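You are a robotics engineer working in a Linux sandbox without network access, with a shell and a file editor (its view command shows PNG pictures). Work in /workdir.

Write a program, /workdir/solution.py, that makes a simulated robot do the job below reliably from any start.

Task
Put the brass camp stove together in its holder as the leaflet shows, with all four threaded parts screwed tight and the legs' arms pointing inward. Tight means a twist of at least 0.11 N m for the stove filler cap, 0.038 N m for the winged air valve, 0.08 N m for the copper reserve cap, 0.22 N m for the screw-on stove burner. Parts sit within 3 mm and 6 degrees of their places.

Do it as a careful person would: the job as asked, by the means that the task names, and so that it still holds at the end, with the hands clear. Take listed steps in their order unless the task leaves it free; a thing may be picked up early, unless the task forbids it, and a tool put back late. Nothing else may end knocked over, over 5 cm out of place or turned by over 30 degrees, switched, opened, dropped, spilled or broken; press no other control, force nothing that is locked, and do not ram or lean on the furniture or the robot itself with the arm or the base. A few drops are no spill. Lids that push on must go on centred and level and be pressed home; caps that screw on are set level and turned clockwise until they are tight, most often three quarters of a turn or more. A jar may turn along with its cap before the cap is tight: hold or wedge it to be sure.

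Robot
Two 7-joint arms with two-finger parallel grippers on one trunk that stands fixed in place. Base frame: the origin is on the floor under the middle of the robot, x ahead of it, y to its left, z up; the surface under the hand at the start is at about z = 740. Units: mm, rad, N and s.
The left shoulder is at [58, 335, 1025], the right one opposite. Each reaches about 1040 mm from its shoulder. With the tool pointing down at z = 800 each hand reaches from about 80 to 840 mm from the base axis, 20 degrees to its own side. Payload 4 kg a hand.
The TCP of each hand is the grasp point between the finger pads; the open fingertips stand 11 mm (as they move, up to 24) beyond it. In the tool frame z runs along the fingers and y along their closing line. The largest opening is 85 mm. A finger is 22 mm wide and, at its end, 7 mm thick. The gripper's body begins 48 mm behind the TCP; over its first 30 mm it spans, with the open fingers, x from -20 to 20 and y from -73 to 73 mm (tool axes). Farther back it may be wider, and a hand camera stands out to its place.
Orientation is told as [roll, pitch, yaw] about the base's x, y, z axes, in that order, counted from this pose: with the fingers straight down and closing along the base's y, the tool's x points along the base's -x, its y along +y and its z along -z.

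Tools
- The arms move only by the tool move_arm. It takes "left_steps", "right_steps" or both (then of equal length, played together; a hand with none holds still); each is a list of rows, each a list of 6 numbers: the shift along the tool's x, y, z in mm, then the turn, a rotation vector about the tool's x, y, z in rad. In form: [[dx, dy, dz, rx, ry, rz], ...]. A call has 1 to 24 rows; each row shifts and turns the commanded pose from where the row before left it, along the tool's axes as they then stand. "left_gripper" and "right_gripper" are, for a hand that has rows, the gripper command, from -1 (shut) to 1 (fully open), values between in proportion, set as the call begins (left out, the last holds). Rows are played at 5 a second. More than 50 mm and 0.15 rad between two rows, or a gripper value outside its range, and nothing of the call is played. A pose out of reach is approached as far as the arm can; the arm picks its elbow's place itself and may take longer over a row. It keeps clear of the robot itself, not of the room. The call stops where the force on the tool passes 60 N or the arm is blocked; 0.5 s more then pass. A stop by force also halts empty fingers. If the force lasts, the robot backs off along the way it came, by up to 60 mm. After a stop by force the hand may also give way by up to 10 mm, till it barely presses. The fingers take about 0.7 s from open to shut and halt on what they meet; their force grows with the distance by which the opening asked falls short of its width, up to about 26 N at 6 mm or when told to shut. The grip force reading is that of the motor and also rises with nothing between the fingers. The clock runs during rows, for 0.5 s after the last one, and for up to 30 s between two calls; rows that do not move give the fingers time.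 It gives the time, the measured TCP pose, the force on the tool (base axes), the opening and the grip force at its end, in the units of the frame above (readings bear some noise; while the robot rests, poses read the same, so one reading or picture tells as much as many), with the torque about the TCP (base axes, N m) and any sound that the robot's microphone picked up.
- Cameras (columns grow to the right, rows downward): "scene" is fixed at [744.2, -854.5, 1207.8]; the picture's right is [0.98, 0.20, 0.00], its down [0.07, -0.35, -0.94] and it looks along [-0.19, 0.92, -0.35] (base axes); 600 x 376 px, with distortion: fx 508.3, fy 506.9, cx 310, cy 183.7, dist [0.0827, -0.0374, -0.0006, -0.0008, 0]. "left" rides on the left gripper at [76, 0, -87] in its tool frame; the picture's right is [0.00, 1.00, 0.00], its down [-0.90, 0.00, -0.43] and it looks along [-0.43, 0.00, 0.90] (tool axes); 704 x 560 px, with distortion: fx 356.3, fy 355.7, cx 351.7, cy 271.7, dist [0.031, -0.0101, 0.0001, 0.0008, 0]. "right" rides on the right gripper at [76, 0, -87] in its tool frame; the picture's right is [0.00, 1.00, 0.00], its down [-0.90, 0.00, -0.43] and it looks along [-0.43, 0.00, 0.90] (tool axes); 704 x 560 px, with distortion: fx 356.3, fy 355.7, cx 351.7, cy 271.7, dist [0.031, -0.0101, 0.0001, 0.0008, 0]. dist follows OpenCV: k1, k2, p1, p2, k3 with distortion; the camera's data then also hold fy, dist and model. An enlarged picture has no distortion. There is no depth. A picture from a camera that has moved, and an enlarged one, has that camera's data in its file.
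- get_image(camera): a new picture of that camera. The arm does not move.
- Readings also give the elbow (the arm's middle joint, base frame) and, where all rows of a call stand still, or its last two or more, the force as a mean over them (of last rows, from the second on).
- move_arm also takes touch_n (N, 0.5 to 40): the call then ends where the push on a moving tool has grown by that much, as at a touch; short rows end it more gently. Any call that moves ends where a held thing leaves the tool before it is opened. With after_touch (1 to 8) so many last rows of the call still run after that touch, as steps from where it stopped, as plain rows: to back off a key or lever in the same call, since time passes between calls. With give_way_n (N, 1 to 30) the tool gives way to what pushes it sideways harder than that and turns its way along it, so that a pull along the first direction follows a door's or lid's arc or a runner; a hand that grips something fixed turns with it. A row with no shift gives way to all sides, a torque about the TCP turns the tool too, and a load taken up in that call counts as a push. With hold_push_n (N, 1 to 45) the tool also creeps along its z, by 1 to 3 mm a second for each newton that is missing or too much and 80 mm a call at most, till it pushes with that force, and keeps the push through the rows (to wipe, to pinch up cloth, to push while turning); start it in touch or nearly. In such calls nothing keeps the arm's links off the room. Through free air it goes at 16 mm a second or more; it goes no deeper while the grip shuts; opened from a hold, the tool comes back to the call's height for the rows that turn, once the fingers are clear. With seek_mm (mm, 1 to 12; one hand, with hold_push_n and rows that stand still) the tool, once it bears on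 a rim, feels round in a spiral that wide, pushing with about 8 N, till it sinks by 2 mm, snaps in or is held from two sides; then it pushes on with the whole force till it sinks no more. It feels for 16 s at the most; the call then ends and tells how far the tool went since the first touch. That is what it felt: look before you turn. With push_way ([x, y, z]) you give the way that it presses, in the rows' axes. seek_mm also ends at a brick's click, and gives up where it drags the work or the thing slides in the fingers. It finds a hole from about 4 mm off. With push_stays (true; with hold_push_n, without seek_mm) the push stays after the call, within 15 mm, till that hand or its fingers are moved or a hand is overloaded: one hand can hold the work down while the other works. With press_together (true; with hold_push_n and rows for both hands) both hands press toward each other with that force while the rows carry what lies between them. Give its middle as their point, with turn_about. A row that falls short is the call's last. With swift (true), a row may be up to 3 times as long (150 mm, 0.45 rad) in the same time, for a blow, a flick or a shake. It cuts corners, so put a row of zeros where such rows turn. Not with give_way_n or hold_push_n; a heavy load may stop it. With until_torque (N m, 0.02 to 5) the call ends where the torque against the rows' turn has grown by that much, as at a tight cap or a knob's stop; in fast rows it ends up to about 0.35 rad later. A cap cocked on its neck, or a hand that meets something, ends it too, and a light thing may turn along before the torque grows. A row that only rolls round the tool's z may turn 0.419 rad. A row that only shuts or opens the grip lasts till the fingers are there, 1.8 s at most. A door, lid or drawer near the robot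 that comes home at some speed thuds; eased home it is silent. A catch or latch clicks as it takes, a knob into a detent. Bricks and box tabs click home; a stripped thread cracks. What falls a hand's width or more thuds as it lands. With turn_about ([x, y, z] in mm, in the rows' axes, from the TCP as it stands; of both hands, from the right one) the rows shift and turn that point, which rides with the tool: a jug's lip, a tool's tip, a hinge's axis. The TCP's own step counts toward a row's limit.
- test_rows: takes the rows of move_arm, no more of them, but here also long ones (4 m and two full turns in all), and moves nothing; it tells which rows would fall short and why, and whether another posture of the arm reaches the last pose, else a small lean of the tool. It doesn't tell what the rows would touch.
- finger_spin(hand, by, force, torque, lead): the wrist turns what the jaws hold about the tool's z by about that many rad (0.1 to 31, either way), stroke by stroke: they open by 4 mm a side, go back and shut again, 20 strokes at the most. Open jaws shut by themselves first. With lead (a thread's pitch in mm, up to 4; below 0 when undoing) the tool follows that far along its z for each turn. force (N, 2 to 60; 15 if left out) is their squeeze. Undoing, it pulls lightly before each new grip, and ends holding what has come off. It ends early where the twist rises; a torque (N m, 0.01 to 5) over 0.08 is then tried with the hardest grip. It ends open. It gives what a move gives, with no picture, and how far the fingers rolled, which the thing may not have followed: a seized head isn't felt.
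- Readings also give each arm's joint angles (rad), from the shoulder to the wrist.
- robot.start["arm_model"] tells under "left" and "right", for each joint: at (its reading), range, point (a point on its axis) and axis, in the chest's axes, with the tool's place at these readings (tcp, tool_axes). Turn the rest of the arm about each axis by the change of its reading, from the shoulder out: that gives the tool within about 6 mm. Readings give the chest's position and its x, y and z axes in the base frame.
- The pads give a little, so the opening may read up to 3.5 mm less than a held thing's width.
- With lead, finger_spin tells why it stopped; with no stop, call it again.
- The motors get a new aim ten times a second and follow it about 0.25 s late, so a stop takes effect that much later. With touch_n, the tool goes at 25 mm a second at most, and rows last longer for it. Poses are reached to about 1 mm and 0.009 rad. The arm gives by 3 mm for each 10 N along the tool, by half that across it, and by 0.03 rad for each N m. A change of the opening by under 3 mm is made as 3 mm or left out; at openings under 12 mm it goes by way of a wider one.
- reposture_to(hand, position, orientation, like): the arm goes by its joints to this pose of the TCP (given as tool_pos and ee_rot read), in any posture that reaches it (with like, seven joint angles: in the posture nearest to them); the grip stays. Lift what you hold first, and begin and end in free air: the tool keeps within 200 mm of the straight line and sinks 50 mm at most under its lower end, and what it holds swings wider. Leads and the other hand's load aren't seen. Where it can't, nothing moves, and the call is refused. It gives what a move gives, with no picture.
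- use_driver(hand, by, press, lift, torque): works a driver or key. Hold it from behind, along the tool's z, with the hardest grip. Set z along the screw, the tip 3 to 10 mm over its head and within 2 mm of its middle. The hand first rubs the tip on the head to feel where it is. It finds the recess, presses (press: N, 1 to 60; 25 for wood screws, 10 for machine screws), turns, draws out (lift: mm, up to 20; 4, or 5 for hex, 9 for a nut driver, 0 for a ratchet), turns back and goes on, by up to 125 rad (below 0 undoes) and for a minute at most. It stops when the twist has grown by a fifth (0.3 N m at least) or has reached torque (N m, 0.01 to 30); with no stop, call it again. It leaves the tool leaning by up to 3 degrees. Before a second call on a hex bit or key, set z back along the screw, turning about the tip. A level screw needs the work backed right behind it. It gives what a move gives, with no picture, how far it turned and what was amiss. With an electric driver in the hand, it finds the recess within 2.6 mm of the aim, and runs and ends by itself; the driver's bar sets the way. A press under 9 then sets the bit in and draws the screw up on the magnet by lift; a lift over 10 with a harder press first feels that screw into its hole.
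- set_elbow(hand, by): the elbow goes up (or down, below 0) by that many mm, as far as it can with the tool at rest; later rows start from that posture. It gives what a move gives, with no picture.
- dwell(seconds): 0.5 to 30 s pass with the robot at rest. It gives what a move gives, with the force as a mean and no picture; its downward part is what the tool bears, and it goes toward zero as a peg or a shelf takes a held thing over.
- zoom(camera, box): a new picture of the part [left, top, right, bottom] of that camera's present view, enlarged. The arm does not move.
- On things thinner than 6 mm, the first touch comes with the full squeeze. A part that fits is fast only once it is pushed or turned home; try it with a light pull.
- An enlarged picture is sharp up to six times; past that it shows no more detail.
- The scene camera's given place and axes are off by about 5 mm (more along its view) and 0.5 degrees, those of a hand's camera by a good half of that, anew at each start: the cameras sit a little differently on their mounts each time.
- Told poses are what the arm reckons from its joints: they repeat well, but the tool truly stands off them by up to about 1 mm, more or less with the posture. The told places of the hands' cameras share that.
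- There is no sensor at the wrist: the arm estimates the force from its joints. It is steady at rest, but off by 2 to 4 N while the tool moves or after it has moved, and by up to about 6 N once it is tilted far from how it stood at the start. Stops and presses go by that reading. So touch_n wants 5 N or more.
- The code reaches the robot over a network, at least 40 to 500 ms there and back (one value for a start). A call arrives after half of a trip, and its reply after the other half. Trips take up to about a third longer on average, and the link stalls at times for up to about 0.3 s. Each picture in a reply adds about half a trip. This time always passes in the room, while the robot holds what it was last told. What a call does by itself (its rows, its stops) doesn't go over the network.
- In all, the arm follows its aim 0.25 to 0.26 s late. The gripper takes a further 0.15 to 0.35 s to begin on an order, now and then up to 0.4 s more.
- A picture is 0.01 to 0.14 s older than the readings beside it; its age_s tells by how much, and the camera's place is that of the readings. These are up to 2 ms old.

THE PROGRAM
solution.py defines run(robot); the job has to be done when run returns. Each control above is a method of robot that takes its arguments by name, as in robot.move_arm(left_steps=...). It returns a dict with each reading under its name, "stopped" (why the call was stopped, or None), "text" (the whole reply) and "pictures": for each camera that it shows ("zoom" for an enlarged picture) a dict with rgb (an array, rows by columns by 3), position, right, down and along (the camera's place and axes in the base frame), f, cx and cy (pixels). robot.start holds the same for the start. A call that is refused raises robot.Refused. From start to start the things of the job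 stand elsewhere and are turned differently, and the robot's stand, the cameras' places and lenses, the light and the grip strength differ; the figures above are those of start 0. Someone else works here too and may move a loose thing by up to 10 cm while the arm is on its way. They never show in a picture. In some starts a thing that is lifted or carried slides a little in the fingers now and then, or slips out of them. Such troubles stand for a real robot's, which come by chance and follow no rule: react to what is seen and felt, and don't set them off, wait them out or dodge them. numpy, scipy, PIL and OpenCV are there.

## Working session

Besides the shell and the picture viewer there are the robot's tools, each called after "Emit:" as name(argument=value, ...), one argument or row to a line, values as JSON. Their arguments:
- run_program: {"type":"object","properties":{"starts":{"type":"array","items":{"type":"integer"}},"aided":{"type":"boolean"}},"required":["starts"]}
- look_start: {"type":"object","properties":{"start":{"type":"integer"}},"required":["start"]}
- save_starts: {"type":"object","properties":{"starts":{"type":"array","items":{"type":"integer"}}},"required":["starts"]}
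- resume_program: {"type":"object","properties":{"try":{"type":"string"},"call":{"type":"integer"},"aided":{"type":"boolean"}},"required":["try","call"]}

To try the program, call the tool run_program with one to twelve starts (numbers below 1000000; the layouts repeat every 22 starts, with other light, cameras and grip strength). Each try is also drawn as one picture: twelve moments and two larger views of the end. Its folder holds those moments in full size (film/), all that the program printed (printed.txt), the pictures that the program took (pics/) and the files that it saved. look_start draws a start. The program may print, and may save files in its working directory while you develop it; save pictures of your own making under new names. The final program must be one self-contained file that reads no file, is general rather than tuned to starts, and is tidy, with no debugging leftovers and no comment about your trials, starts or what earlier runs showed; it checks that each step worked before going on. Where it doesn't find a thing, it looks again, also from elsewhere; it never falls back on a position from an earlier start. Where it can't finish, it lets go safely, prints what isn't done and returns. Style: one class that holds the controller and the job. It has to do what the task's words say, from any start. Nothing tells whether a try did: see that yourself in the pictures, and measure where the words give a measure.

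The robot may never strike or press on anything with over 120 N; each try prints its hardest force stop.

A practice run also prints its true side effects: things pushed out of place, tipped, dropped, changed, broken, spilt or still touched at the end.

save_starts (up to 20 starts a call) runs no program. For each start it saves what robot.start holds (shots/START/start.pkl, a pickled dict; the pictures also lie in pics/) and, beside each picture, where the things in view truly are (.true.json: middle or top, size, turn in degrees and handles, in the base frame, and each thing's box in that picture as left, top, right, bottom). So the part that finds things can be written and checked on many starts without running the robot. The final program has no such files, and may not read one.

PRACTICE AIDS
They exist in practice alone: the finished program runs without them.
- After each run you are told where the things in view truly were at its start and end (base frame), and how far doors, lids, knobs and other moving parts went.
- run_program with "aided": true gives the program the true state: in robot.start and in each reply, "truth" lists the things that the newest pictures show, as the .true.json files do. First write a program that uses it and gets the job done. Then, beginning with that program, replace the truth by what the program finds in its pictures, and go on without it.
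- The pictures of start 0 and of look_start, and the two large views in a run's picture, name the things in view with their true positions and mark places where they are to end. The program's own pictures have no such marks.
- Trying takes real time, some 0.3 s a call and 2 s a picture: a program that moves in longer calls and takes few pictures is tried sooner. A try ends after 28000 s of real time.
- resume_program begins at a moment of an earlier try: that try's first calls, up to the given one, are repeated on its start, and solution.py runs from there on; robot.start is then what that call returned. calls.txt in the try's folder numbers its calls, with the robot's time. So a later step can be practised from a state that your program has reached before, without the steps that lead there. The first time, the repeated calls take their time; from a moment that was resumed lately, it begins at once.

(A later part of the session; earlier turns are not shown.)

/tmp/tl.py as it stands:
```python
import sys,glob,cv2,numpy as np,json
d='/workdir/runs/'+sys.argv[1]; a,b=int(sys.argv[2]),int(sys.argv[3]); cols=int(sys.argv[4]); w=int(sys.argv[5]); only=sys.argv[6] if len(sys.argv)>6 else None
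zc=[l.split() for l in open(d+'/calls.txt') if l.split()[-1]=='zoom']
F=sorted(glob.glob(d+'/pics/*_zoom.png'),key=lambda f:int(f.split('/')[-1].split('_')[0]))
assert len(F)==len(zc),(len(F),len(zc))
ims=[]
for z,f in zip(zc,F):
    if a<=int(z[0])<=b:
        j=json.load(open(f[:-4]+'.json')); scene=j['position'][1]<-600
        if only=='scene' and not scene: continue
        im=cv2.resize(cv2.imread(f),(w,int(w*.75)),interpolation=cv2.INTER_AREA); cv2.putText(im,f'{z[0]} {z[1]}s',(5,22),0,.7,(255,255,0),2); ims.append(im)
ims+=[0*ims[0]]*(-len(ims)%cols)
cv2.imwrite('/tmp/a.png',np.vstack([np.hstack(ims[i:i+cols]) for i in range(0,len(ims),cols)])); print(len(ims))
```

```bash
cd /workdir; cat src/50_job.py
```

```text
# ---------------------------------------------------------------- the job

class StoveJob:
    """Works with one arm at a time and keeps track of where everything is.

    A step that goes wrong raises RuntimeError; the part is then looked for and tried again.
    """

    def __init__(self, robot):
        self.robot, self.reply = robot, dict(robot.start)
        self.hand, self.still, self.held, self.taken_at, self.aim = "left", True, None, None, np.eye(4)
        self.lenses = {camera: make_view(robot.start["pictures"][camera]) for camera in CAMERAS}
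        self.mounts = {camera: np.linalg.inv(self.carrier(camera)) @ self.lenses[camera].pose for camera in CAMERAS}
        self.offsets = {camera: np.zeros(3) for camera in CAMERAS}
        self.whites = {camera: np.zeros(3) for camera in CAMERAS}
        self.body, self.rack, self.fixtures, self.marks = None, None, [], np.zeros((0, 3))
        self.parts = [Record(kind=kind, seat=kind.seats[ORDER[:i].count(kind)], pose=None, last=None, hole=None,
                             leads=[], failures=[], lain=[], done=False, tight=False) for i, kind in enumerate(ORDER)]

    # ------------------------------------------------------------ moving

    def call(self, control, **arguments):
        try:
            self.reply.update(getattr(self.robot, control)(**arguments))
        except self.robot.Refused as refusal:
            raise RuntimeError(f"{control} was refused: {refusal}") from refusal
        self.still = control in ("dwell", "zoom")
        if self.held and self.opening() < self.held.width - 4.5:
            part, self.held = self.held, None
            part.pose, part.last = None, self.tool()[:3, 3]
            raise RuntimeError("it slipped in the fingers")
        return self.reply["stopped"]

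    def carrier(self, camera):
        """The pose, as the robot tells it, of what a camera is fixed to: a hand's tool or the base."""
        if camera not in SIDES:
            return np.eye(4)
        axes = Rotation.from_euler("xyz", self.reply[camera + "_ee_rot"]).as_matrix()
        return frame(self.reply[camera + "_tool_pos"], axes) @ POINTING_DOWN

    def tool(self):
        return shifted(self.carrier(self.hand), self.offsets[self.hand])

    def opening(self):
        return float(np.clip(self.reply[self.hand + "_finger_gap"], 0, FULL_OPENING))

    def rows(self, rows, **options):
        return self.call("move_arm", **{self.hand + "_steps": np.array(rows, float).tolist()}, **options)

    def play(self, poses, step=48, **options):
        """Moves from where the tool is through the poses and tells why it stopped, if it did."""
        rows = []
        for start, goal in zip([self.tool(), *poses], poses):
            count = int(max(gap_between(start, goal) / step, turn_size(start, goal) / .146)) + 1
            way = between(start, goal, count)
            rows += [[*(np.linalg.inv(a) @ b)[:3, 3], *turn_between(a, b)] for a, b in zip(way, way[1:])]
        for first in range(0, len(rows), 24):
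            if self.rows(rows[first:first + 24], **options):
                break
        return self.reply["stopped"]

    def settle(self, goal):
        """Takes out what is left between the tool and a pose that it has nearly reached."""
        for _ in range(3):
            if gap_between(self.tool(), goal) < .3 and turn_size(self.tool(), goal) < .005:
                break
            self.play([goal], 5)

    def grip(self, opening):
        opening = min(opening, FULL_OPENING)
        if abs(opening - self.opening()) > 2:
            self.rows([np.zeros(6)], **{self.hand + "_gripper": 2 * opening / FULL_OPENING - 1})

    def obstacles(self, *but):
        solids = [*self.fixtures, *(placed(BODY.solids, self.body) if self.body is not None else [])]
        for part in self.parts:
            if part.pose is not None and not any(part is other for other in (self.held, *but)):
                solids += placed(part.kind.shape.solids, part.pose)
        return solids

    def balls(self):
        balls = hand_balls(self.opening())
        return np.vstack([balls, load_balls(self.held.kind, self.held.in_hand)]) if self.held else balls

    def room(self, tool):
        """How far the hand, as open as it is, would be from everything known at this pose."""
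        return clearance(self.hand, tool[None], hand_balls(self.opening()), self.obstacles())[0]

    def travel(self, goal):
        """Goes to a pose in free air along a way that is clear of everything known."""
        self.aim, load = goal, self.held.kind.size if self.held else 0
        for attempt in range(3):
            joints = self.reply[self.hand + "_joint angles"]
            if attempt > bool(self.held) or (min(joints[1], joints[5]) < 0 and not self.held):
                self.unwind()
            way = route(self.hand, self.tool(), goal, self.balls(), self.obstacles(), load)
            if way is None:
                raise RuntimeError("there is no clear way")
            self.play(way)
            if gap_between(self.tool(), goal) < 6 and turn_size(self.tool(), goal) < .04:
                return
        raise RuntimeError("the arm did not get there")

    def unwind(self):
        """Brings an arm that is wound up back into the posture that the routes are planned for."""
        high = raised(self.hand, self.tool(), max(1080 - self.tool()[2, 3], 0))
        self.play(route(self.hand, self.tool(), high, self.balls(), self.obstacles(), 0) or [high])
        goal = parking(self.hand)
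        self.call("reposture_to", hand=self.hand, position=goal[:3, 3].tolist(),
                  orientation=Rotation.from_matrix((goal @ POINTING_DOWN)[:3, :3]).as_euler("xyz").tolist(),
                  like=posture(self.hand, goal[None]).joints[0].tolist())

    def use(self, hand):
        """Parks the other arm and makes this one the working arm."""
        self.hand = next(other for other in SIDES if other != hand)
        if gap_between(self.tool(), parking(self.hand)) > 30:
            self.travel(parking(self.hand))
        self.hand = hand

    # ------------------------------------------------------------ looking

    def snap(self, camera, box):
        if not self.still:
            self.call("dwell", seconds=.5)
        self.call("zoom", camera=camera, box=[int(round(v)) for v in box])
        view = make_view(self.reply["pictures"]["zoom"], placed(hand_solids(self.opening()), self.tool()))
        view.camera, view.carrier = camera, self.carrier(camera)
        return self.corrected(view)

    def corrected(self, view):
        """The picture with what has been learnt about its camera applied."""
        view.pose = shifted(view.carrier, self.offsets[view.camera]) @ self.mounts[view.camera]
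        view.white = self.whites[view.camera]
        return view

    def look(self, point, radius, camera=None):
        """An enlarged picture of what lies within radius of the point, by the working hand or another camera."""
        camera = camera or self.hand
        lens = self.lenses[camera]
        p = apply(np.linalg.inv(self.carrier(camera) @ self.mounts[camera]), point - self.offsets[camera])
        half = lens.size * np.clip(radius * lens.f[0] / max(p[2], 50) / lens.size[1], 1 / 12, 1 / 2)
        corner = np.clip(p[:2] / max(p[2], 50) * lens.f + lens.centre - half, 0, lens.size - 2 * half)
        return self.snap(camera, [*corner, *(corner + 2 * half)])

    def look_at_held(self):
        kind = self.held.kind
        return self.look(apply(self.tool() @ self.held.in_hand, kind.shape.middle), kind.size + 18)

    def side_view(self, pose, kind):
        """The scene camera's picture of the stove and of a part on or over it."""
        half = max(apply(pose, kind.shape.points)[:, 2].max() - self.body[2, 3], 100) / 2
        return self.look(self.body[:3, 3] + Z * (half + 10), half + 25, "scene")

    def look_round(self, points, radius, backs, count, but=(), lowest=0, **wishes):
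        """Yields pictures of the points from several sides; the hand stays above any part that is not yet found."""
        if any(part.pose is None for part in self.parts):
            lowest = max(lowest, TABLE + 135)
        poses = standpoints(self.hand, points.mean(0), backs, self.balls(), self.obstacles(), lowest)
        for pose in pick_standpoints(self.hand, poses, self.tool(), points, self.obstacles(*but), count + 2, **wishes):
            if count:
                try:
                    self.travel(pose)
                except RuntimeError:
                    continue
                count -= 1
                yield self.look(points.mean(0), radius)

    def overview(self, hand):
        """Pictures of the whole table from well above all that stands on it."""
        self.use(hand)
        width, height = self.lenses[hand].size
        for x, pitch, share in ((540, -28, 1), (420, 12, .57), (560, 0, .57), (700, -18, .57)):
            self.travel(attitude(0, pitch, (x, 10 + 160 * SIDES[hand], 1060)))
            for left in sorted({0, 1 - share}):
                yield self.snap(hand, [left * width, 0, (left + share) * width, share * height])

    def scan(self, middles):
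        """Pictures of the table round each of these places, from two or three sides."""
        for middle in middles:
            self.use(self.handiest(middle))
            yield from self.look_round(middle + lattice((-80, 0, 80), (-80, 0, 80), [15]), 170, (190, 250, 310),
                                       2 if len(middles) > 1 else 3, lowest=925)

    def calibrate(self, hand, earlier):
        """Learns from the fingers and the body how a hand's camera sits; tells where that hand finds the body."""
        self.use(hand)
        points = apply(self.body, [(0, 0, 100), (30, 0, 80), (-30, 0, 80)])
        views = list(self.look_round(points, 105, (110, 170, 260), 4, lowest=925, twist=.8))
        body = self.body
        self.mounts[hand] = by_fingers = mount_by_fingers([self.lenses[hand], *earlier, *views], self.mounts[hand])
        for _ in range(2):
            body, self.mounts[hand] = calibrate([self.corrected(view) for view in views], body, by_fingers)
        if fit(BODY, body, views, (1, 1, 1, .2, .2, 1), (.8, .5)).share < .3:
            raise LookupError("the stove's body was not found")
        return body

    def calibrate_scene(self):
        view = self.look(self.body[:3, 3] + Z * 45, 90, "scene")
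        shifts = lattice(spread(30, 2), spread(30, 2)) @ view.pose[:3, :3].T
        seen = search(BODY_IN_HOLDER, [self.body], shifts, [view], 2)
        seen = fit(BODY, seen[0].pose, [view], (6, 6, 6, .4, .4, .4), (2, 1.5, 1, .7, .5, .4))
        self.mounts["scene"] = self.body @ np.linalg.inv(seen.pose) @ view.pose

    def survey_stove(self):
        """Finds the stove's body and the leaflet, calibrates the cameras and gives the pictures from above."""
        for view in self.lenses.values():
            view.white = greyest(view.levels[3].reshape(-1, 3))
        views = [view for hand in SIDES for view in self.overview(hand)]
        for view in views:
            view.white = self.lenses[view.camera].white
        every = [*self.lenses.values(), *views]
        self.body = find_large(BODY_IN_HOLDER, "brass", BODY_FOOT, every)[0].pose
        ring = np.array([apply(self.body @ turned(Z, at), (radius, 0, -9))
                         for radius in (130, 160, 190) for at in range(0, 360, 6)])
        for camera, lens in self.lenses.items():
            own = [lens, *(view for view in views if view.camera == camera)]
            greys = [colours(view, ring, 2)[shows(view, ring, self.obstacles())] + view.white for view in own]
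            self.whites[camera] = lens.white = greyest(np.vstack(greys))
        every = [*self.lenses.values(), *map(self.corrected, views)]
        leaflet = find_leaflet(every, self.obstacles())
        self.fixtures = [s for x, y in ((8, -8), (-8, -8)) for s in placed(LEAFLET.solids, leaflet @ frame((x, y, 0)))]
        self.fixtures += placed(HOLDER.solids, self.body)
        bodies = {hand: self.calibrate(hand, [view for view in views if view.camera == hand])
                  for hand in reversed(SIDES)}
        self.body = between(*bodies.values(), 2)[1]
        self.body[2, 3] = BODY_FOOT
        self.offsets.update({hand: (self.body - body)[:3, 3] for hand, body in bodies.items()})
        self.fixtures[-len(HOLDER.solids):] = placed(HOLDER.solids, self.body)
        self.marks = apply(self.body, HOLDER.points)
        self.calibrate_scene()
        return [self.corrected(view) for view in views if view.f[0] > 1.2 * self.lenses[view.camera].f[0]]

    def survey_board(self, board, fittings, views):
        """Finds a wooden board and which way round it lies."""
        pose = find_large(board, "wood", TABLE, views, self.obstacles())[0].pose
        pose = max(pose, pose @ turned(Z, 180),
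                   key=lambda each: fit(fittings, each, views, (2, 2, 0, 0, 0, 1), (1.5, 1, .6)).share)
        self.fixtures += placed(board.solids + fittings.solids, pose)
        self.marks = np.vstack([self.marks, apply(pose, board.points)])
        return pose

    def survey(self):
        """Finds the stove, what stands round it and all the loose parts."""
        views = self.survey_stove()
        self.rack = self.survey_board(RACK, RACK_FITTINGS, views)
        self.survey_board(BOARD, BOARD_FITTINGS, views)
        area = chart(views, self.body[:3, 3], 470, self.obstacles())
        self.fixtures += heaps(area)
        for part, block in zip([part for part in self.parts if part.kind is LEG], LEG_BLOCKS):
            part.pose = part.hole = self.rack @ block
        for kind in (RING, BURNER, CUP, WINDSHIELD, OUTER, INNER, VALVE, RESERVE, FILLER):
            part = self.parts[ORDER.index(kind)]
            spots = lures(kind, area, self.marks, self.obstacles())
            part.leads = [each.pose for each in hunt(kind, spots, views, self.obstacles())]
            self.locate(part)

    def handiest(self, point):
        """The hand that gets over a point best; the working one is preferred as long as it reaches."""
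        def ease(hand):
            room = posture(hand, attitude(0, 0, point + Z * 60)[None]).span_room[0]
            return min(room, .7) + .45 * (hand == self.hand and room > .08)
        return max(SIDES, key=ease)

    def inspect(self, part, pose):
        """Looks closely at where a part should be and gives the best fit of it there."""
        kind, middle = part.kind, apply(pose, part.kind.shape.middle)
        self.use(self.handiest(middle))
        points = middle + lattice((-.4, .4), (-.4, .4), [.2]) * kind.size
        views, others, found = [], self.obstacles(part), Record(pose=pose, score=0)
        for view in self.look_round(points, kind.size + 22, kind.size + np.array([85, 130, 175]), 3, [part],
                                    axis=Z if kind is LEG else pose[:3, 2]):
            views.append(view)
            if len(views) > 1:
                found = closest_fit(kind, pose, views, others)
< truncated lines 277-437 >
...or roll in rolls]
            tool = min(tools, key=lambda each: turn_size(each, move.end))
        return tool

    def feel_in(self, tool, seek, depth):
        """If the held part has caught on the rim of what it should enter by this depth, feels round for the way in."""
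        if self.tool()[2, 3] - tool[2, 3] > min(depth / 5, 2.2):
            self.rows(np.zeros((3, 6)), hold_push_n=8, seek_mm=seek, push_way=(-self.tool()[2, :3]).tolist())
            x, y, z = (self.tool() - tool)[:3, 3]
            tool = shifted(tool, np.array([x, y, 0]) / max(np.hypot(x, y), 1))
            self.play([shifted(tool, Z * (z + .5))], 2)
            self.play([shifted(tool, -Z * 3)], 2, touch_n=5)

    def set_down(self, tool, opening):
        """Lowers what the fingers hold until it rests, about at this tool pose, and lets go."""
        self.travel(shifted(tool, Z * 25))
        if not self.play([shifted(tool, Z * 5)], 10, touch_n=7):
            self.play([shifted(tool, -Z * 4)], .8, touch_n=5)
        if self.held and self.held.kind is LEG and (tool @ self.held.in_hand)[2, 2] > .99:
            self.feel_in(tool, 4, 20)
            if self.tool()[2, 3] - tool[2, 3] > 13:
                raise RuntimeError("it does not go into its hole")
        self.let_go(opening)

    def put_aside(self, move):
        """Sets the held part down on the table, for a better grasp; as planned if it has turned too far in the hand."""
        self.travel(shifted(move.end, Z * 28))
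        self.refit_held([self.look_at_held()])
        tool = self.holding(move, move.place)
        fits = self.room(shifted(tool, Z * 3)) > -.7 and posture(self.hand, tool[None]).slack[0] > 0
        self.set_down(tool if fits else move.end, move.width + 2 * move.gap)

    def shove(self, part):
        """Pushes a part round which the fingers have no room a little way into the open."""
        self.use(self.handiest(part.pose[:3, 3]))
        tools = choose_shove(self.hand, part.kind, part.pose, self.marks, self.obstacles(part))
        if tools is None:
            raise RuntimeError("there is no way to take hold of it")
        self.grip(0)
        self.travel(tools[0] @ BACK)
        if not self.play([tools[0]], 4, touch_n=7):
            self.play([tools[1]], 2, touch_n=7)
            part.pose = shifted(part.pose, .8 * (self.tool() - tools[0])[:3, 3])
        self.play([self.tool() @ BACK], 15)
        self.grip(20)

    def line_up(self):
        """Looks from above and from the side at how the part is held and where the body stands."""
        kind, pose = self.held.kind, self.tool() @ self.held.in_hand
        views = [self.look((2 * apply(pose, kind.shape.middle) + self.body[:3, 3] + Z * 66) / 3, 75),
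                 self.side_view(pose, kind)]
        self.refit_held(views)
        self.refit_body(views)

    def hover(self, move, on_body):
        """Holds the part over its seat and lines it up; does so once more if it has slid in the fingers."""
        for _ in range(2):
            before = self.held.in_hand
            self.travel(shifted(self.holding(move, self.body @ on_body), Z * move.goal.rise))
            self.line_up()
            if gap_between(before, self.held.in_hand) < 4:
                break

    def caught(self):
        """Tells whether the held part is in its socket or on its thread, where a pull would lift the stove."""
        if not self.held.kind.thread and self.held.kind is not LEG:
            return False
        self.line_up()
        return (self.tool() @ self.held.in_hand - self.body)[2, 3] < self.held.kind.mouth - 2.5

    def put_on(self, move):
        """Sets the held part on its seat, with another try if it stays on the rim."""
        on_body = np.linalg.inv(self.body) @ move.place
        depth = self.held.kind.mouth - on_body[2, 3]
        for seek in (3, 4, 6):
            self.hover(move, on_body)
            tool = self.holding(move, self.body @ on_body)
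            if self.room(tool) < -.7:
                raise RuntimeError("the hand has no room the way it holds it")
            above = shifted(tool, Z * (depth + 3))
            if not self.play([above], 10, touch_n=7):
                self.settle(above)
                self.play([shifted(tool, -Z * 3)], 2 if move.goal.rise < 52 else 4, touch_n=5)
            self.feel_in(tool, seek, depth)
            if self.tool()[2, 3] - tool[2, 3] < 3 or self.caught():
                return self.let_go(move.width + 2 * move.gap)
            self.play([shifted(self.tool(), Z * (above[2, 3] + 5 - self.tool()[2, 3]))], 4)
        raise RuntimeError("it does not go onto its seat")

    def straighten(self, part):
        """Pinches the arm of a leg that stands in its socket, which turns it inward, and presses the leg home."""
        above = max(self.misfit(part)[1], 0)
        pinch = self.body @ part.seat @ frame((19, 0, 115 + above))
        self.use(self.handiest(pinch[:3, 3]))
        leans, ways, _ = lattice((0, 10, 20, 30), (0, 180)).T
        tools = np.array([pinch @ turned(Y, lean) @ attitude(way, 0, Z * fingertip(5))
                          for lean, way in zip(leans, ways)])
        short = np.maximum(.05 - approach_slack(self.hand, tools, 0), 0)
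        tool = tools[np.argmin(effort(self.hand, tools, self.tool()) + leans / 2 + 999 * short)]
        self.grip(28)
        self.travel(tool @ BACK)
        self.play([tool], 5, touch_n=7)
        self.settle(tool)
        self.grip(0)
        self.play([shifted(tool, -Z * (above + 1))], 1.5, touch_n=5)
        self.let_go(24)

    def wrist_twist(self):
        return self.reply[self.hand + "_joint angles"][6] * SIDES[self.hand]

    def wrist_moment(self):
        return self.reply[self.hand + "_moment"][2]

    def twist(self, by, lead=0.0, pace=.25, **options):
        """Rolls the tool clockwise about its own axis; tells how far it got."""
        count, start = int(np.ceil(abs(by) / pace)), heading(self.tool()[:3, 0])
        self.rows([(0, 0, lead * by / count, 0, 0, by / count)] * count, **options)
        rolled = np.radians(start - heading(self.tool()[:3, 0]))
        return (rolled + .5) % (2 * np.pi) - .5

    def regrip(self, centre, opening, turn, period):
        """Opens, winds the wrist back by turn and as many periods as it can, and shuts; gives the idle moment."""
        self.grip(opening)
        turn -= period * np.floor((self.wrist_twist() + turn + 2.4) / period)
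        goal = attitude(heading(-self.tool()[:3, 0]) - np.degrees(turn), 0, centre)
        if abs(turn) > .2:
            self.twist(turn, pace=.4)
        self.play([goal], 5)
        idle = self.wrist_moment()
        self.grip(0)
        return idle

    def twist_borne(self, kind, steps, idle):
        """Turns on by small steps until the part resists well, opens, and gives the twist that this took off."""
        felt = [idle]
        for _ in range(steps):
            self.twist(.035 if kind is VALVE else .07, pace=.04)
            felt.append(self.wrist_moment())
            if felt[-1] > np.median(felt[:-1]) + kind.thread.tight + .28:
                break
        self.grip(self.opening() + 10)
        return felt[-1] - self.wrist_moment()

    def screw(self, part):
        """Turns a part that sits on its thread clockwise and tells whether it got tight.

        The pads slip on a round cap well above the twist asked for. The valve is run down by the ends of
        its wing, where they slip too, and is then tightened by the wing's faces.
        """
        kind, width, winged = part.kind, part.kind.holds[0].width, part.kind is VALVE
        part.pose = plumb(part.pose)
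        self.use(self.handiest(apply(part.pose, Z * kind.holds[0].band[1])))
        above, lead = max(self.misfit(part)[1], 0), kind.thread.pitch / (2 * np.pi)
        centre = twisting_centre(self.hand, kind, part.pose, above, self.obstacles(part))
        yaws = heading(part.pose[:3, 1]) + np.array([0, 180]) if winged else ANY_ROLL
        tools = np.array([attitude(yaw, 0, centre) for yaw in yaws])
        arm = posture(self.hand, tools)
        tool = tools[np.argmin(abs(arm.wrist_angles[:, 2] + 1.3) + effort(self.hand, tools, self.tool()) / 4)]
        centre, idle = self.reach_for(part, tool, width + 10)[:3, 3], self.wrist_moment()
        self.grip(0)
        if self.opening() < 2:
            raise RuntimeError("the fingers closed on nothing")
        self.rows([(0, 0, 1, 0, 0, 0)])
        rolled, blind, tight = 0, (min(above, kind.thread.run) + (-1 if winged else 1)) / lead, False
        while not tight and rolled < above / lead + 16:
            here = centre - Z * min(rolled * lead + .7, above + .3)
            if self.wrist_twist() > 1.7 or self.opening() > width + 4:
                idle = self.regrip(here, width + 10, 0, np.pi if winged else .1)
            stroke = min(2.4 - self.wrist_twist(), 1.25 if winged else 4.8)
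            if rolled < blind:
                rolled += max(self.twist(min(stroke, max(blind - rolled, .5)), lead), .3)
            else:
                rolled += max(self.twist(stroke, lead, until_torque=.24), .3)
            flipped = self.opening() < width - 4
            if flipped and not winged:
                break
            if winged and (self.reply["stopped"] or flipped):
                idle = self.regrip(here, width + 10, 0 if flipped else 1.15, np.pi)
                tight = self.twist_borne(kind, 42 if flipped else 20, idle) > kind.thread.tight + .15
                if not tight:
                    self.regrip(here, width + 10, np.pi / 2, np.pi)
            elif self.reply["stopped"]:
                tight = self.twist_borne(kind, 4, idle) > kind.thread.tight + .02
        part.pose = frame(part.pose[:3, 3] - Z * above) @ turned(Z, heading(self.tool()[:3, 0]))
        self.let_go(width + 10)
        return tight

    def misfit(self, part):
        """How far a part is from its seat: sideways and upward (mm), tilted and turned (degrees)."""
        off = np.linalg.inv(self.body @ part.seat) @ part.pose
        period = 360 / len(part.kind.rolls) if part.kind in (LEG, RING) else 1e-6
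        return (np.linalg.norm(apply(off, part.kind.shape.middle)[:2]), off[2, 3], angle(off[:3, 2], Z),
                abs((heading(off[:3, 0]) + period / 2) % period - period / 2))

    def seated(self, part, play):
        """Tells whether a part is down on its seat and, unless a thread centres it, within play of the middle."""
        aside, above, tilt, turn = self.misfit(part)
        if part.kind.thread:
            return aside < 4 and -3 < above < 1.7
        return aside < play and abs(above) < 2.5 and tilt < 5 and turn < 4.5

    def grips_something(self):
        """Gives fingers that were told to shut the time to do so and tells whether anything keeps them apart."""
        self.call("dwell", seconds=1.5)
        return self.opening() > 2

    def recover(self):
        """Sets down what a setback has left between the fingers and draws a shut hand clear."""
        try:
            if self.taken_at is not None and self.grips_something():
                if self.held:
                    self.refit_held([self.look_at_held()])
                    self.taken_at = self.held.pose @ np.linalg.inv(self.held.in_hand)
                self.set_down(self.taken_at, self.opening() + 10)
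        except RuntimeError:
            if self.grips_something():
                self.play([shifted(self.tool(), -Z * (self.tool()[2, 3] - TABLE))], 5, touch_n=5)
        if self.held or self.opening() < 2 or self.reply[self.hand + "_grasp_force"] > 8:
            self.let_go(self.opening() + 12)
        self.taken_at = None

    def advance(self, part):
        """Moves a loose part onto its seat, or one step toward that."""
        part.pose = squared(part)
        move = self.plan(part)
        if move is None:
            return self.shove(part)
        self.pick(part, move)
        self.lift(move)
        part.lain.append(part.pose)
        (self.put_on if move.goal.final else self.put_aside)(move)

    def mount(self, part):
        """Brings one part onto its seat and tightens it, with a look at it after every move."""
        kind, screwed = part.kind, 0
        for attempt in range(18):
            try:
                self.recover()
                self.locate(part)
                aside, above, tilt, _ = self.misfit(part)
                play = min(1.3 + .4 * attempt, 2.6) if kind in (WINDSHIELD, RING) else 2.6
                if self.seated(part, play) and (not kind.thread or part.tight or screwed > 2):
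                    part.done = True
                    return
                if screwed > 4:
                    break
                set_level = kind.thread and aside < 2.8 and above < kind.thread.run + 2.5 and tilt < 6
                if set_level or screwed and aside < 8:
                    screwed += 1
                    part.tight = self.screw(part)
                elif kind is LEG and aside < 6 and above < 18 and tilt < 8:
                    self.straighten(part)
                else:
                    self.advance(part)
            except RuntimeError as setback:
                print(f"Setback with the {kind.name}: {setback}.")
                part.failures.append((self.hand, self.aim))
        raise LookupError(f"the {kind.name} could not be brought onto its seat")

    def review(self):
        """Looks over the finished stove and notes any outer part that has left its seat."""
        self.use(self.handiest(self.body[:3, 3]))
        points = apply(self.body, lattice((-50, 50), (-50, 50), [175]))
        views = list(self.look_round(points, 125, (150, 210), 2)) + [self.side_view(self.parts[-1].pose, RING)]
        self.refit_body(views)
        for part in self.parts:
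            if part.kind in (WINDSHIELD, LEG, RING):
                others = self.obstacles(part)
                found = fit(part.kind.shape, part.pose, views, (1, 1, .5, 1, 1, 1.5), (.8, .5, .4), others)
                part.pose = found.pose
                part.done = found.share > .3 and self.seated(part, 3)

    def withdraw(self):
        """Lets go of everything and parks both arms."""
        try:
            self.recover()
            for hand in SIDES:
                self.use(hand)
        except RuntimeError as setback:
            print(f"The arms could not be parked: {setback}.")

    def run(self):
        try:
            self.survey()
            for part in self.parts:
                self.mount(part)
            self.review()
        except (LookupError, RuntimeError) as trouble:
            print(f"Stopped: {trouble}.")
        self.withdraw()
        missing = [f"{'making sure of the twist on' if part.done else 'seating'} the {part.kind.name}"
                   for part in self.parts if not part.done or part.kind.thread and not part.tight]
        print("Not done: " + ", ".join(missing) + "." if missing else "The stove is put together.")


def run(robot):
    StoveJob(robot).run()
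```

```bash
cd /workdir; sed -n 270,442p src/50_job.py
```

```text
        points = middle + lattice((-.4, .4), (-.4, .4), [.2]) * kind.size
        views, others, found = [], self.obstacles(part), Record(pose=pose, score=0)
        for view in self.look_round(points, kind.size + 22, kind.size + np.array([85, 130, 175]), 3, [part],
                                    axis=Z if kind is LEG else pose[:3, 2]):
            views.append(view)
            if len(views) > 1:
                found = closest_fit(kind, pose, views, others)
                if found.score > .48 and found.sure:
                    break
        if found.score > .3 and gap_between(found.pose, self.body @ part.seat) < 25:
            views.append(self.side_view(found.pose, kind))
            refined = fit(kind.shape, found.pose, views, (1, 1, 2, 2, 2, 2), (1, .6, .4, .3), others)
            part.pose = found.pose = refined.pose
            self.refit_body(views)
        return found

    def guesses(self, part):
        """Yields poses in which a part may be: where it was, then what new pictures near and far suggest."""
        if part.pose is not None:
            part.last = part.pose[:3, 3]
            yield part.pose
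        elif part.last is not None and np.linalg.norm((part.last - self.body[:3, 3])[:2]) < 110:
            yield self.body @ part.seat
        if part.kind is LEG and np.linalg.norm((part.last - part.hole[:3, 3])[:2]) < 60:
            yield part.hole
        while part.leads:
            yield part.leads.pop(0)
        regions, on_tank = [(apply(self.body, lattice((-200, 20, 240), (-150, 90))), 470)], []
        if part.last is not None:
            regions.insert(0, (part.last[None], 200))
            on_tank = [(spot, .35) for spot in apply(self.body, TANK_TOP) if np.hypot(*(spot - part.last)[:2]) < 110]
        for middles, reach in regions:
            middles = ground([], middles)
            views, others = list(self.scan(middles)), self.obstacles(part)
            spots = lures(part.kind, chart(views, middles.mean(0), reach, others), self.marks, others)
            yield from (each.pose for each in hunt(part.kind, spots + on_tank, views, others))

    def locate(self, part):
        """Finds out exactly how a part lies."""
        fits = []
        for pose in self.guesses(part):
            part.pose = pose
            fits.append(self.inspect(part, pose))
            if max(each.score for each in fits) > (.48 if part.leads else .38):
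                break
        best = max(fits, key=lambda each: each.score, default=None)
        if best is None or best.score < .3:
            part.pose = None
            raise LookupError(f"the {part.kind.name} was not found")
        part.pose, part.leads = best.pose, []

    def refit_body(self, views):
        """Follows the body, which can shift a little in its holder, with all that is mounted on it."""
        others = [s for part in self.parts if part.pose is not None for s in placed(
            part.kind.shape.solids, self.tool() @ part.in_hand if part is self.held else part.pose)]
        near, far = (fit(BODY, self.body, views, (2, 2, 0, 0, 0, 2), steps, others)
                     for steps in ((.5, .4, .3), (1.5, 1, .6, .4, .3)))
        found = far if far.share > near.share + .04 else near
        if found.share > .2 and found.count > 40:
            body = found.pose if gap_between(found.pose, self.body) > 1.8 else between(self.body, found.pose, 2)[1]
            for part in self.parts:
                if part.done:
                    part.pose = body @ np.linalg.inv(self.body) @ part.pose
            self.body = body
        return found

    def refit_held(self, views):
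        """Measures how the held part sits between the fingers."""
        part, tool = self.held, self.tool()
        found = held_fit(part.kind, tool, part.in_hand, views, self.obstacles())
        if found.share > .25:
            part.in_hand = np.linalg.inv(tool) @ found.pose
        return found

    # ------------------------------------------------------------ handling

    def arms(self, part):
        """What the planning has to know of each arm: where it starts, what speaks against it and where it failed."""
        arms = []
        for hand in SIDES:
            failures = [pose for other, pose in part.failures if other == hand]
            start = self.tool() if hand == self.hand else attitude(0, 0, part.pose[:3, 3] + Z * 100)
            extra = 8 * (hand != self.hand) + 4 * len(failures)
            arms.append(Record(hand=hand, start=start, failures=failures, extra=extra))
        return arms

    def plan(self, part):
        """The next move of a part: onto a free seat of its kind, else to where it can be taken better, else None."""
        kind, arms, solids = part.kind, self.arms(part), self.obstacles(part)
        pose = grounded(kind, part.pose, self.fixtures)
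        most = 400 if kind is LEG else 80 if pose[2, 2] > .8 else 34
        for other in (each for each in self.parts if each.kind is kind and not each.done):
            seat = seat_goal(kind, self.body @ other.seat)
            move = plan_move(arms, kind, pose, [(seat, most)], solids)
            if move:
                part.seat, other.seat = other.seat, part.seat
                return move
        spots = free_spots(kind, self.body, self.marks, solids)
        goals = [aside_goal(arms, kind, spots, solids, [*part.lain, pose])] if len(spots) else []
        goals.append(rack_goal(part.hole) if kind is LEG else seat)
        return plan_move(arms, kind, pose, [(goal, 400) for goal in goals], solids)

    def reach_for(self, part, tool, opening):
        """Brings the open fingers round a part, after a last look at it, and gives the corrected tool pose."""
        kind = part.kind
        self.grip(min(opening, self.opening()) if self.room(tool @ BACK) > 4 else opening)
        self.travel(tool @ BACK)
        self.grip(opening)
        view = self.look(apply(part.pose, kind.shape.middle), kind.size + 14)
        turn_shows = len(kind.rolls) < 7 or part.pose[2, 2] < .9
        found = fit(kind.shape, part.pose, [view], (2, 2, .6, .3, .3, 2 * turn_shows), (1.2, .8, .5, .3, .25),
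                    self.obstacles(part))
        if found.share < .25 or gap_between(found.pose, part.pose) > (9 if part.failures else 4):
            raise RuntimeError("it is no longer where it was")
        tool, part.pose = found.pose @ np.linalg.inv(part.pose) @ tool, found.pose
        self.play([tool @ frame((0, 0, -30))], 10)
        self.play([tool], 4, touch_n=7)
        if gap_between(self.tool(), tool) > 3:
            self.play([tool @ BACK], 15)
            raise RuntimeError("the fingers met something on the way to it")
        self.settle(tool)
        return tool

    def pick(self, part, move):
        """Takes hold of a part; a leg is then stood upright and square, lest it jam in its hole."""
        self.use(move.hand)
        part.pose = grounded(part.kind, part.pose, self.fixtures)
        tool = self.reach_for(part, move.tool, move.width + 2 * move.gap)
        tips = apply(tool, lattice((-11, 11), (-move.width / 2, move.width / 2), [fingertip(move.width)]))
        if move.width < 30 and (tips - ground(self.fixtures, tips))[:, 2].min() < 2:
            if self.play([shifted(tool, -Z * 5)], .7, touch_n=5):
                self.play([shifted(self.tool(), Z * 1.2)])
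        self.grip(0)
        if not -4 < self.opening() - move.width < 2:
            self.let_go(move.width + 2 * move.gap)
            raise RuntimeError("the fingers did not close on it as they should")
        part.in_hand = squeezed(np.linalg.inv(move.end) @ move.place, np.linalg.inv(self.tool()) @ part.pose)
        part.width, self.held = move.width, part
        if part.kind is LEG and part.pose[2, 2] > .99:
            self.settle(plumb(squared(part), 10) @ np.linalg.inv(part.in_hand))
        self.taken_at, part.pose = self.tool(), self.tool() @ part.in_hand

    def lift(self, move):
        """Lifts the held part; a leg whose first rise brings the rack along is lowered again and let go."""
        if in_rack(self.held):
            block = self.held.hole[:3, 3] + Z * 20
            rack = fit(RACK_FITTINGS, self.rack, [self.look(block, 80)], (3, 3, 0, 0, 0, 1), (3, 2, 1.5, 1, .6, .5))
            self.play([shifted(self.taken_at, Z * 12)], 6)
            if fit(RACK_FITTINGS, rack.pose, [self.look(block, 80)], [.2] * 6, (.8, .5)).share < rack.share - .3:
                self.play([self.taken_at], 4)
                self.let_go(move.width + 2 * move.gap)
                raise RuntimeError("it is stuck in the rack")
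        self.play([shifted(self.taken_at, Z * 32)], 10)

    def let_go(self, opening):
        """Opens the fingers, too little to catch a hollow part from within, and draws them back."""
        if self.held:
            self.held.pose, self.held = self.tool() @ self.held.in_hand, None
        self.grip(min(opening, self.opening() + 16))
        self.taken_at = None
        self.play([self.tool() @ BACK], 15)

    def holding(self, move, place):
        """The tool pose that brings the held part to a place, turned about its axis as the move had it."""
        tool = place @ np.linalg.inv(self.held.in_hand)
        if self.held.kind.thread or len(self.held.kind.rolls) > 2 or not move.goal.final:
            rolls = range(0, 360, 3) if self.held.kind.thread and move.goal.final else self.held.kind.rolls
            tools = [place @ turned(Z, roll) @ np.linalg.inv(self.held.in_hand) for roll in rolls]
            tool = min(tools, key=lambda each: turn_size(each, move.end))
        return tool

    def feel_in(self, tool, seek, depth):
        """If the held part has caught on the rim of what it should enter by this depth, feels round for the way in."""
```

```bash
cd /workdir; cat runs/057_start225/printed.txt; ls runs/057_start225; cat runs/057_start236/printed.txt; wc -l runs/057_start225/calls.txt runs/057_start236/calls.txt; tail -5 runs/057_start225/calls.txt
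```

```text
Setback with the outer flame cap: the fingers did not close on it as they should.
Setback with the leg: the fingers met something on the way to it.
Setback with the leg: the fingers met something on the way to it.
Setback with the leg: the fingers met something on the way to it.
Setback with the leg: the fingers met something on the way to it.
Setback with the leg: the fingers met something on the way to it.
Stopped: the leg could not be brought onto its seat.
Not done: seating the leg, seating the pot ring.
calls.txt
film
film.png
pics
printed.txt
solution.py
Setback with the burner: it slipped in the fingers.
Stopped: the burner was not found.
Not done: seating the burner, seating the inner flame cap, seating the outer flame cap, seating the windshield, seating the leg, seating the leg, seating the leg, seating the pot ring.
 1314 runs/057_start225/calls.txt
  797 runs/057_start236/calls.txt
 2111 total
1310 2126.1 s move_arm
1311 2127.3 s move_arm
1312 2128.7 s move_arm
1313 2130.2 s move_arm
1314 2134.1 s move_arm
```

View /workdir/runs/057_start225/film.png

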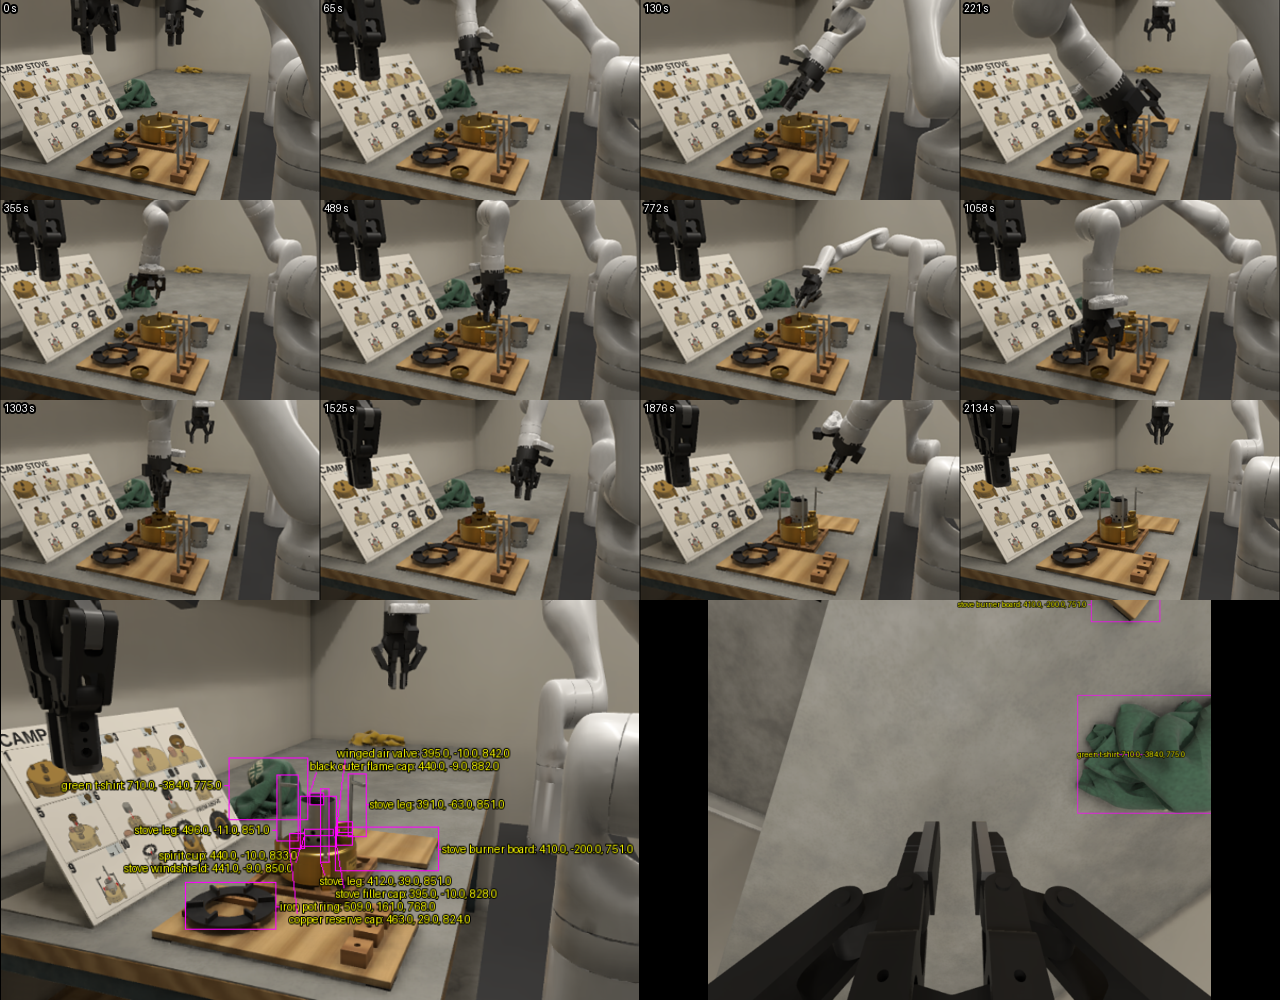

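```bash
cd /workdir; awk '$NF=="zoom" && $1>1000 {printf "%s:%s ", $1, $2}' runs/057_start225/calls.txt; echo; python3 /tmp/tl.py 057_start225 1120 1314 8 240
```

```text
1005:1682.5 1008:1687.8 1009:1688.1 1012:1691.2 1015:1695.3 1018:1708.8 1024:1715.5 1027:1720.0 1032:1731.3 1038:1738.0 1041:1742.6 1046:1757.0 1052:1763.6 1055:1767.4 1058:1773.1 1064:1779.7 1067:1783.5 1072:1798.0 1078:1804.7 1081:1808.6 1085:1820.8 1096:1832.5 1099:1835.4 1104:1848.3 1105:1848.5 1115:1865.6 1118:1870.3 1119:1876.2 1132:1893.2 1135:1898.1 1136:1898.3 1149:1916.0 1152:1920.8 1153:1921.1 1166:1939.1 1169:1944.0 1170:1944.2 1183:1961.7 1186:1965.8 1187:1966.1 1199:1982.0 1202:1986.1 1203:1986.4 1216:2003.5 1219:2007.5 1220:2007.8 1233:2024.8 1236:2028.8 1237:2029.1 1250:2045.7 1253:2049.9 1254:2050.2 1265:2065.5 1268:2069.6 1269:2069.9 1282:2088.0 1285:2092.8 1286:2093.1 1299:2110.9 1302:2114.9 1303:2115.2 
40
```

View /tmp/a.png

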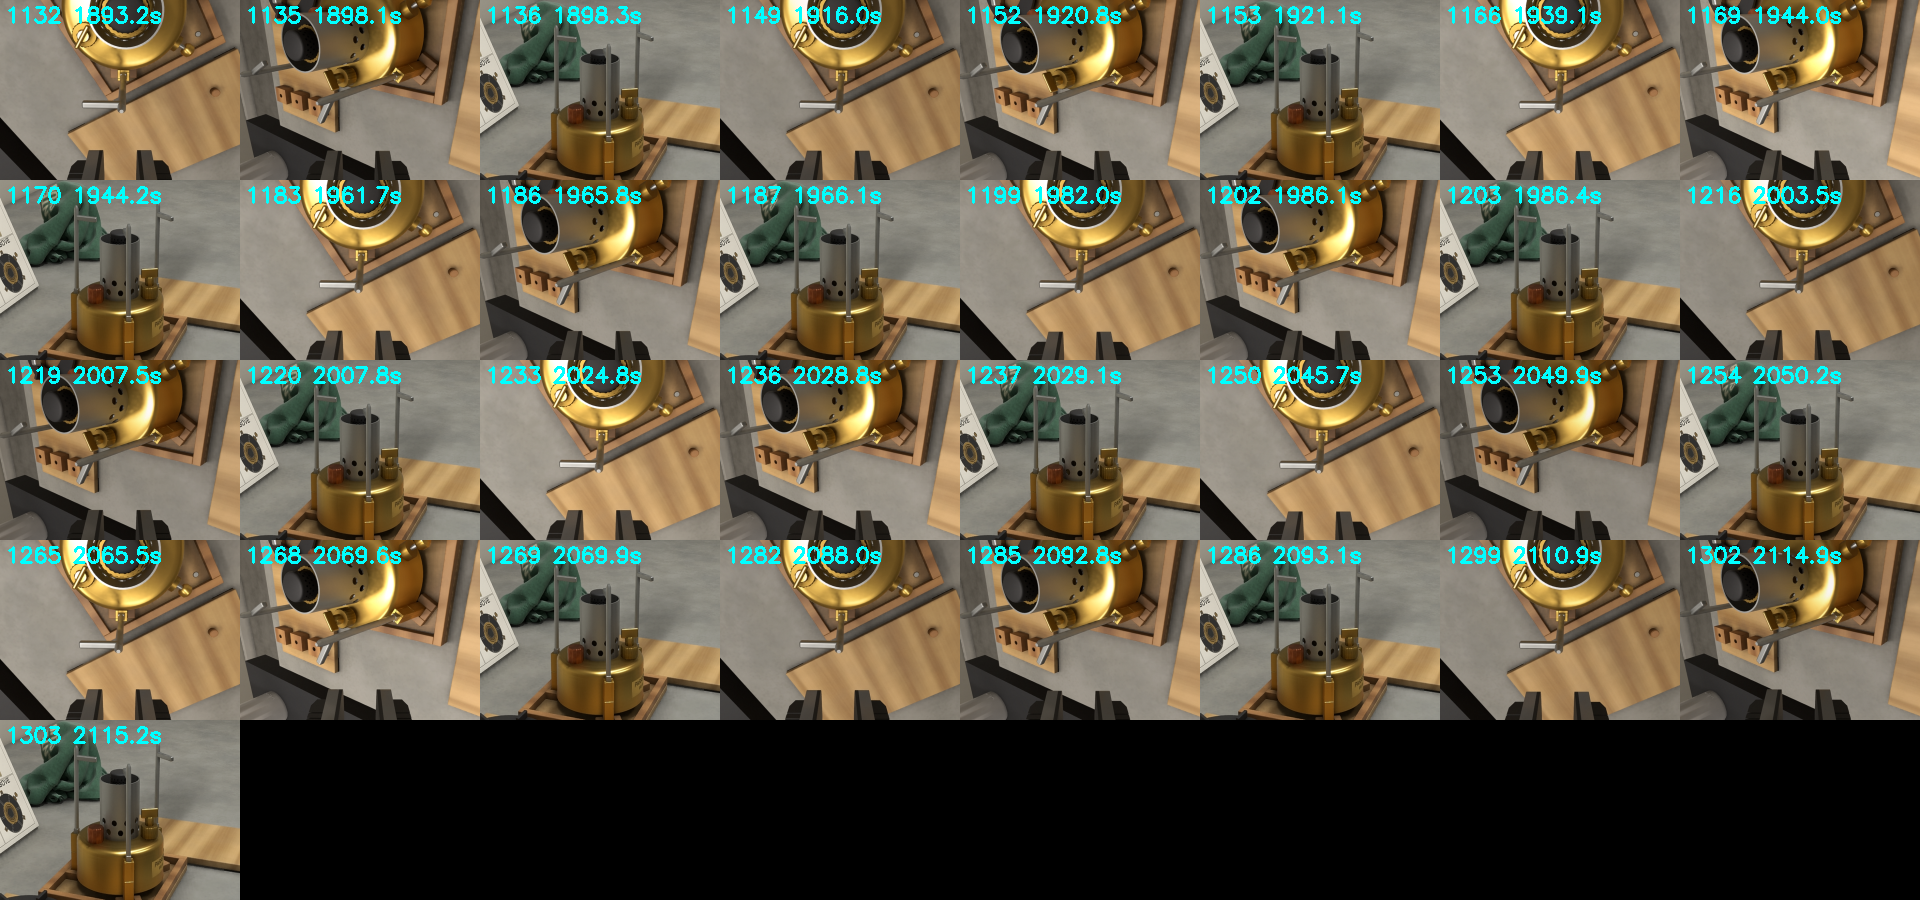

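```bash
cd /workdir; python3 /tmp/tl.py 057_start225 1000 1120 5 380
```

```text
30
```

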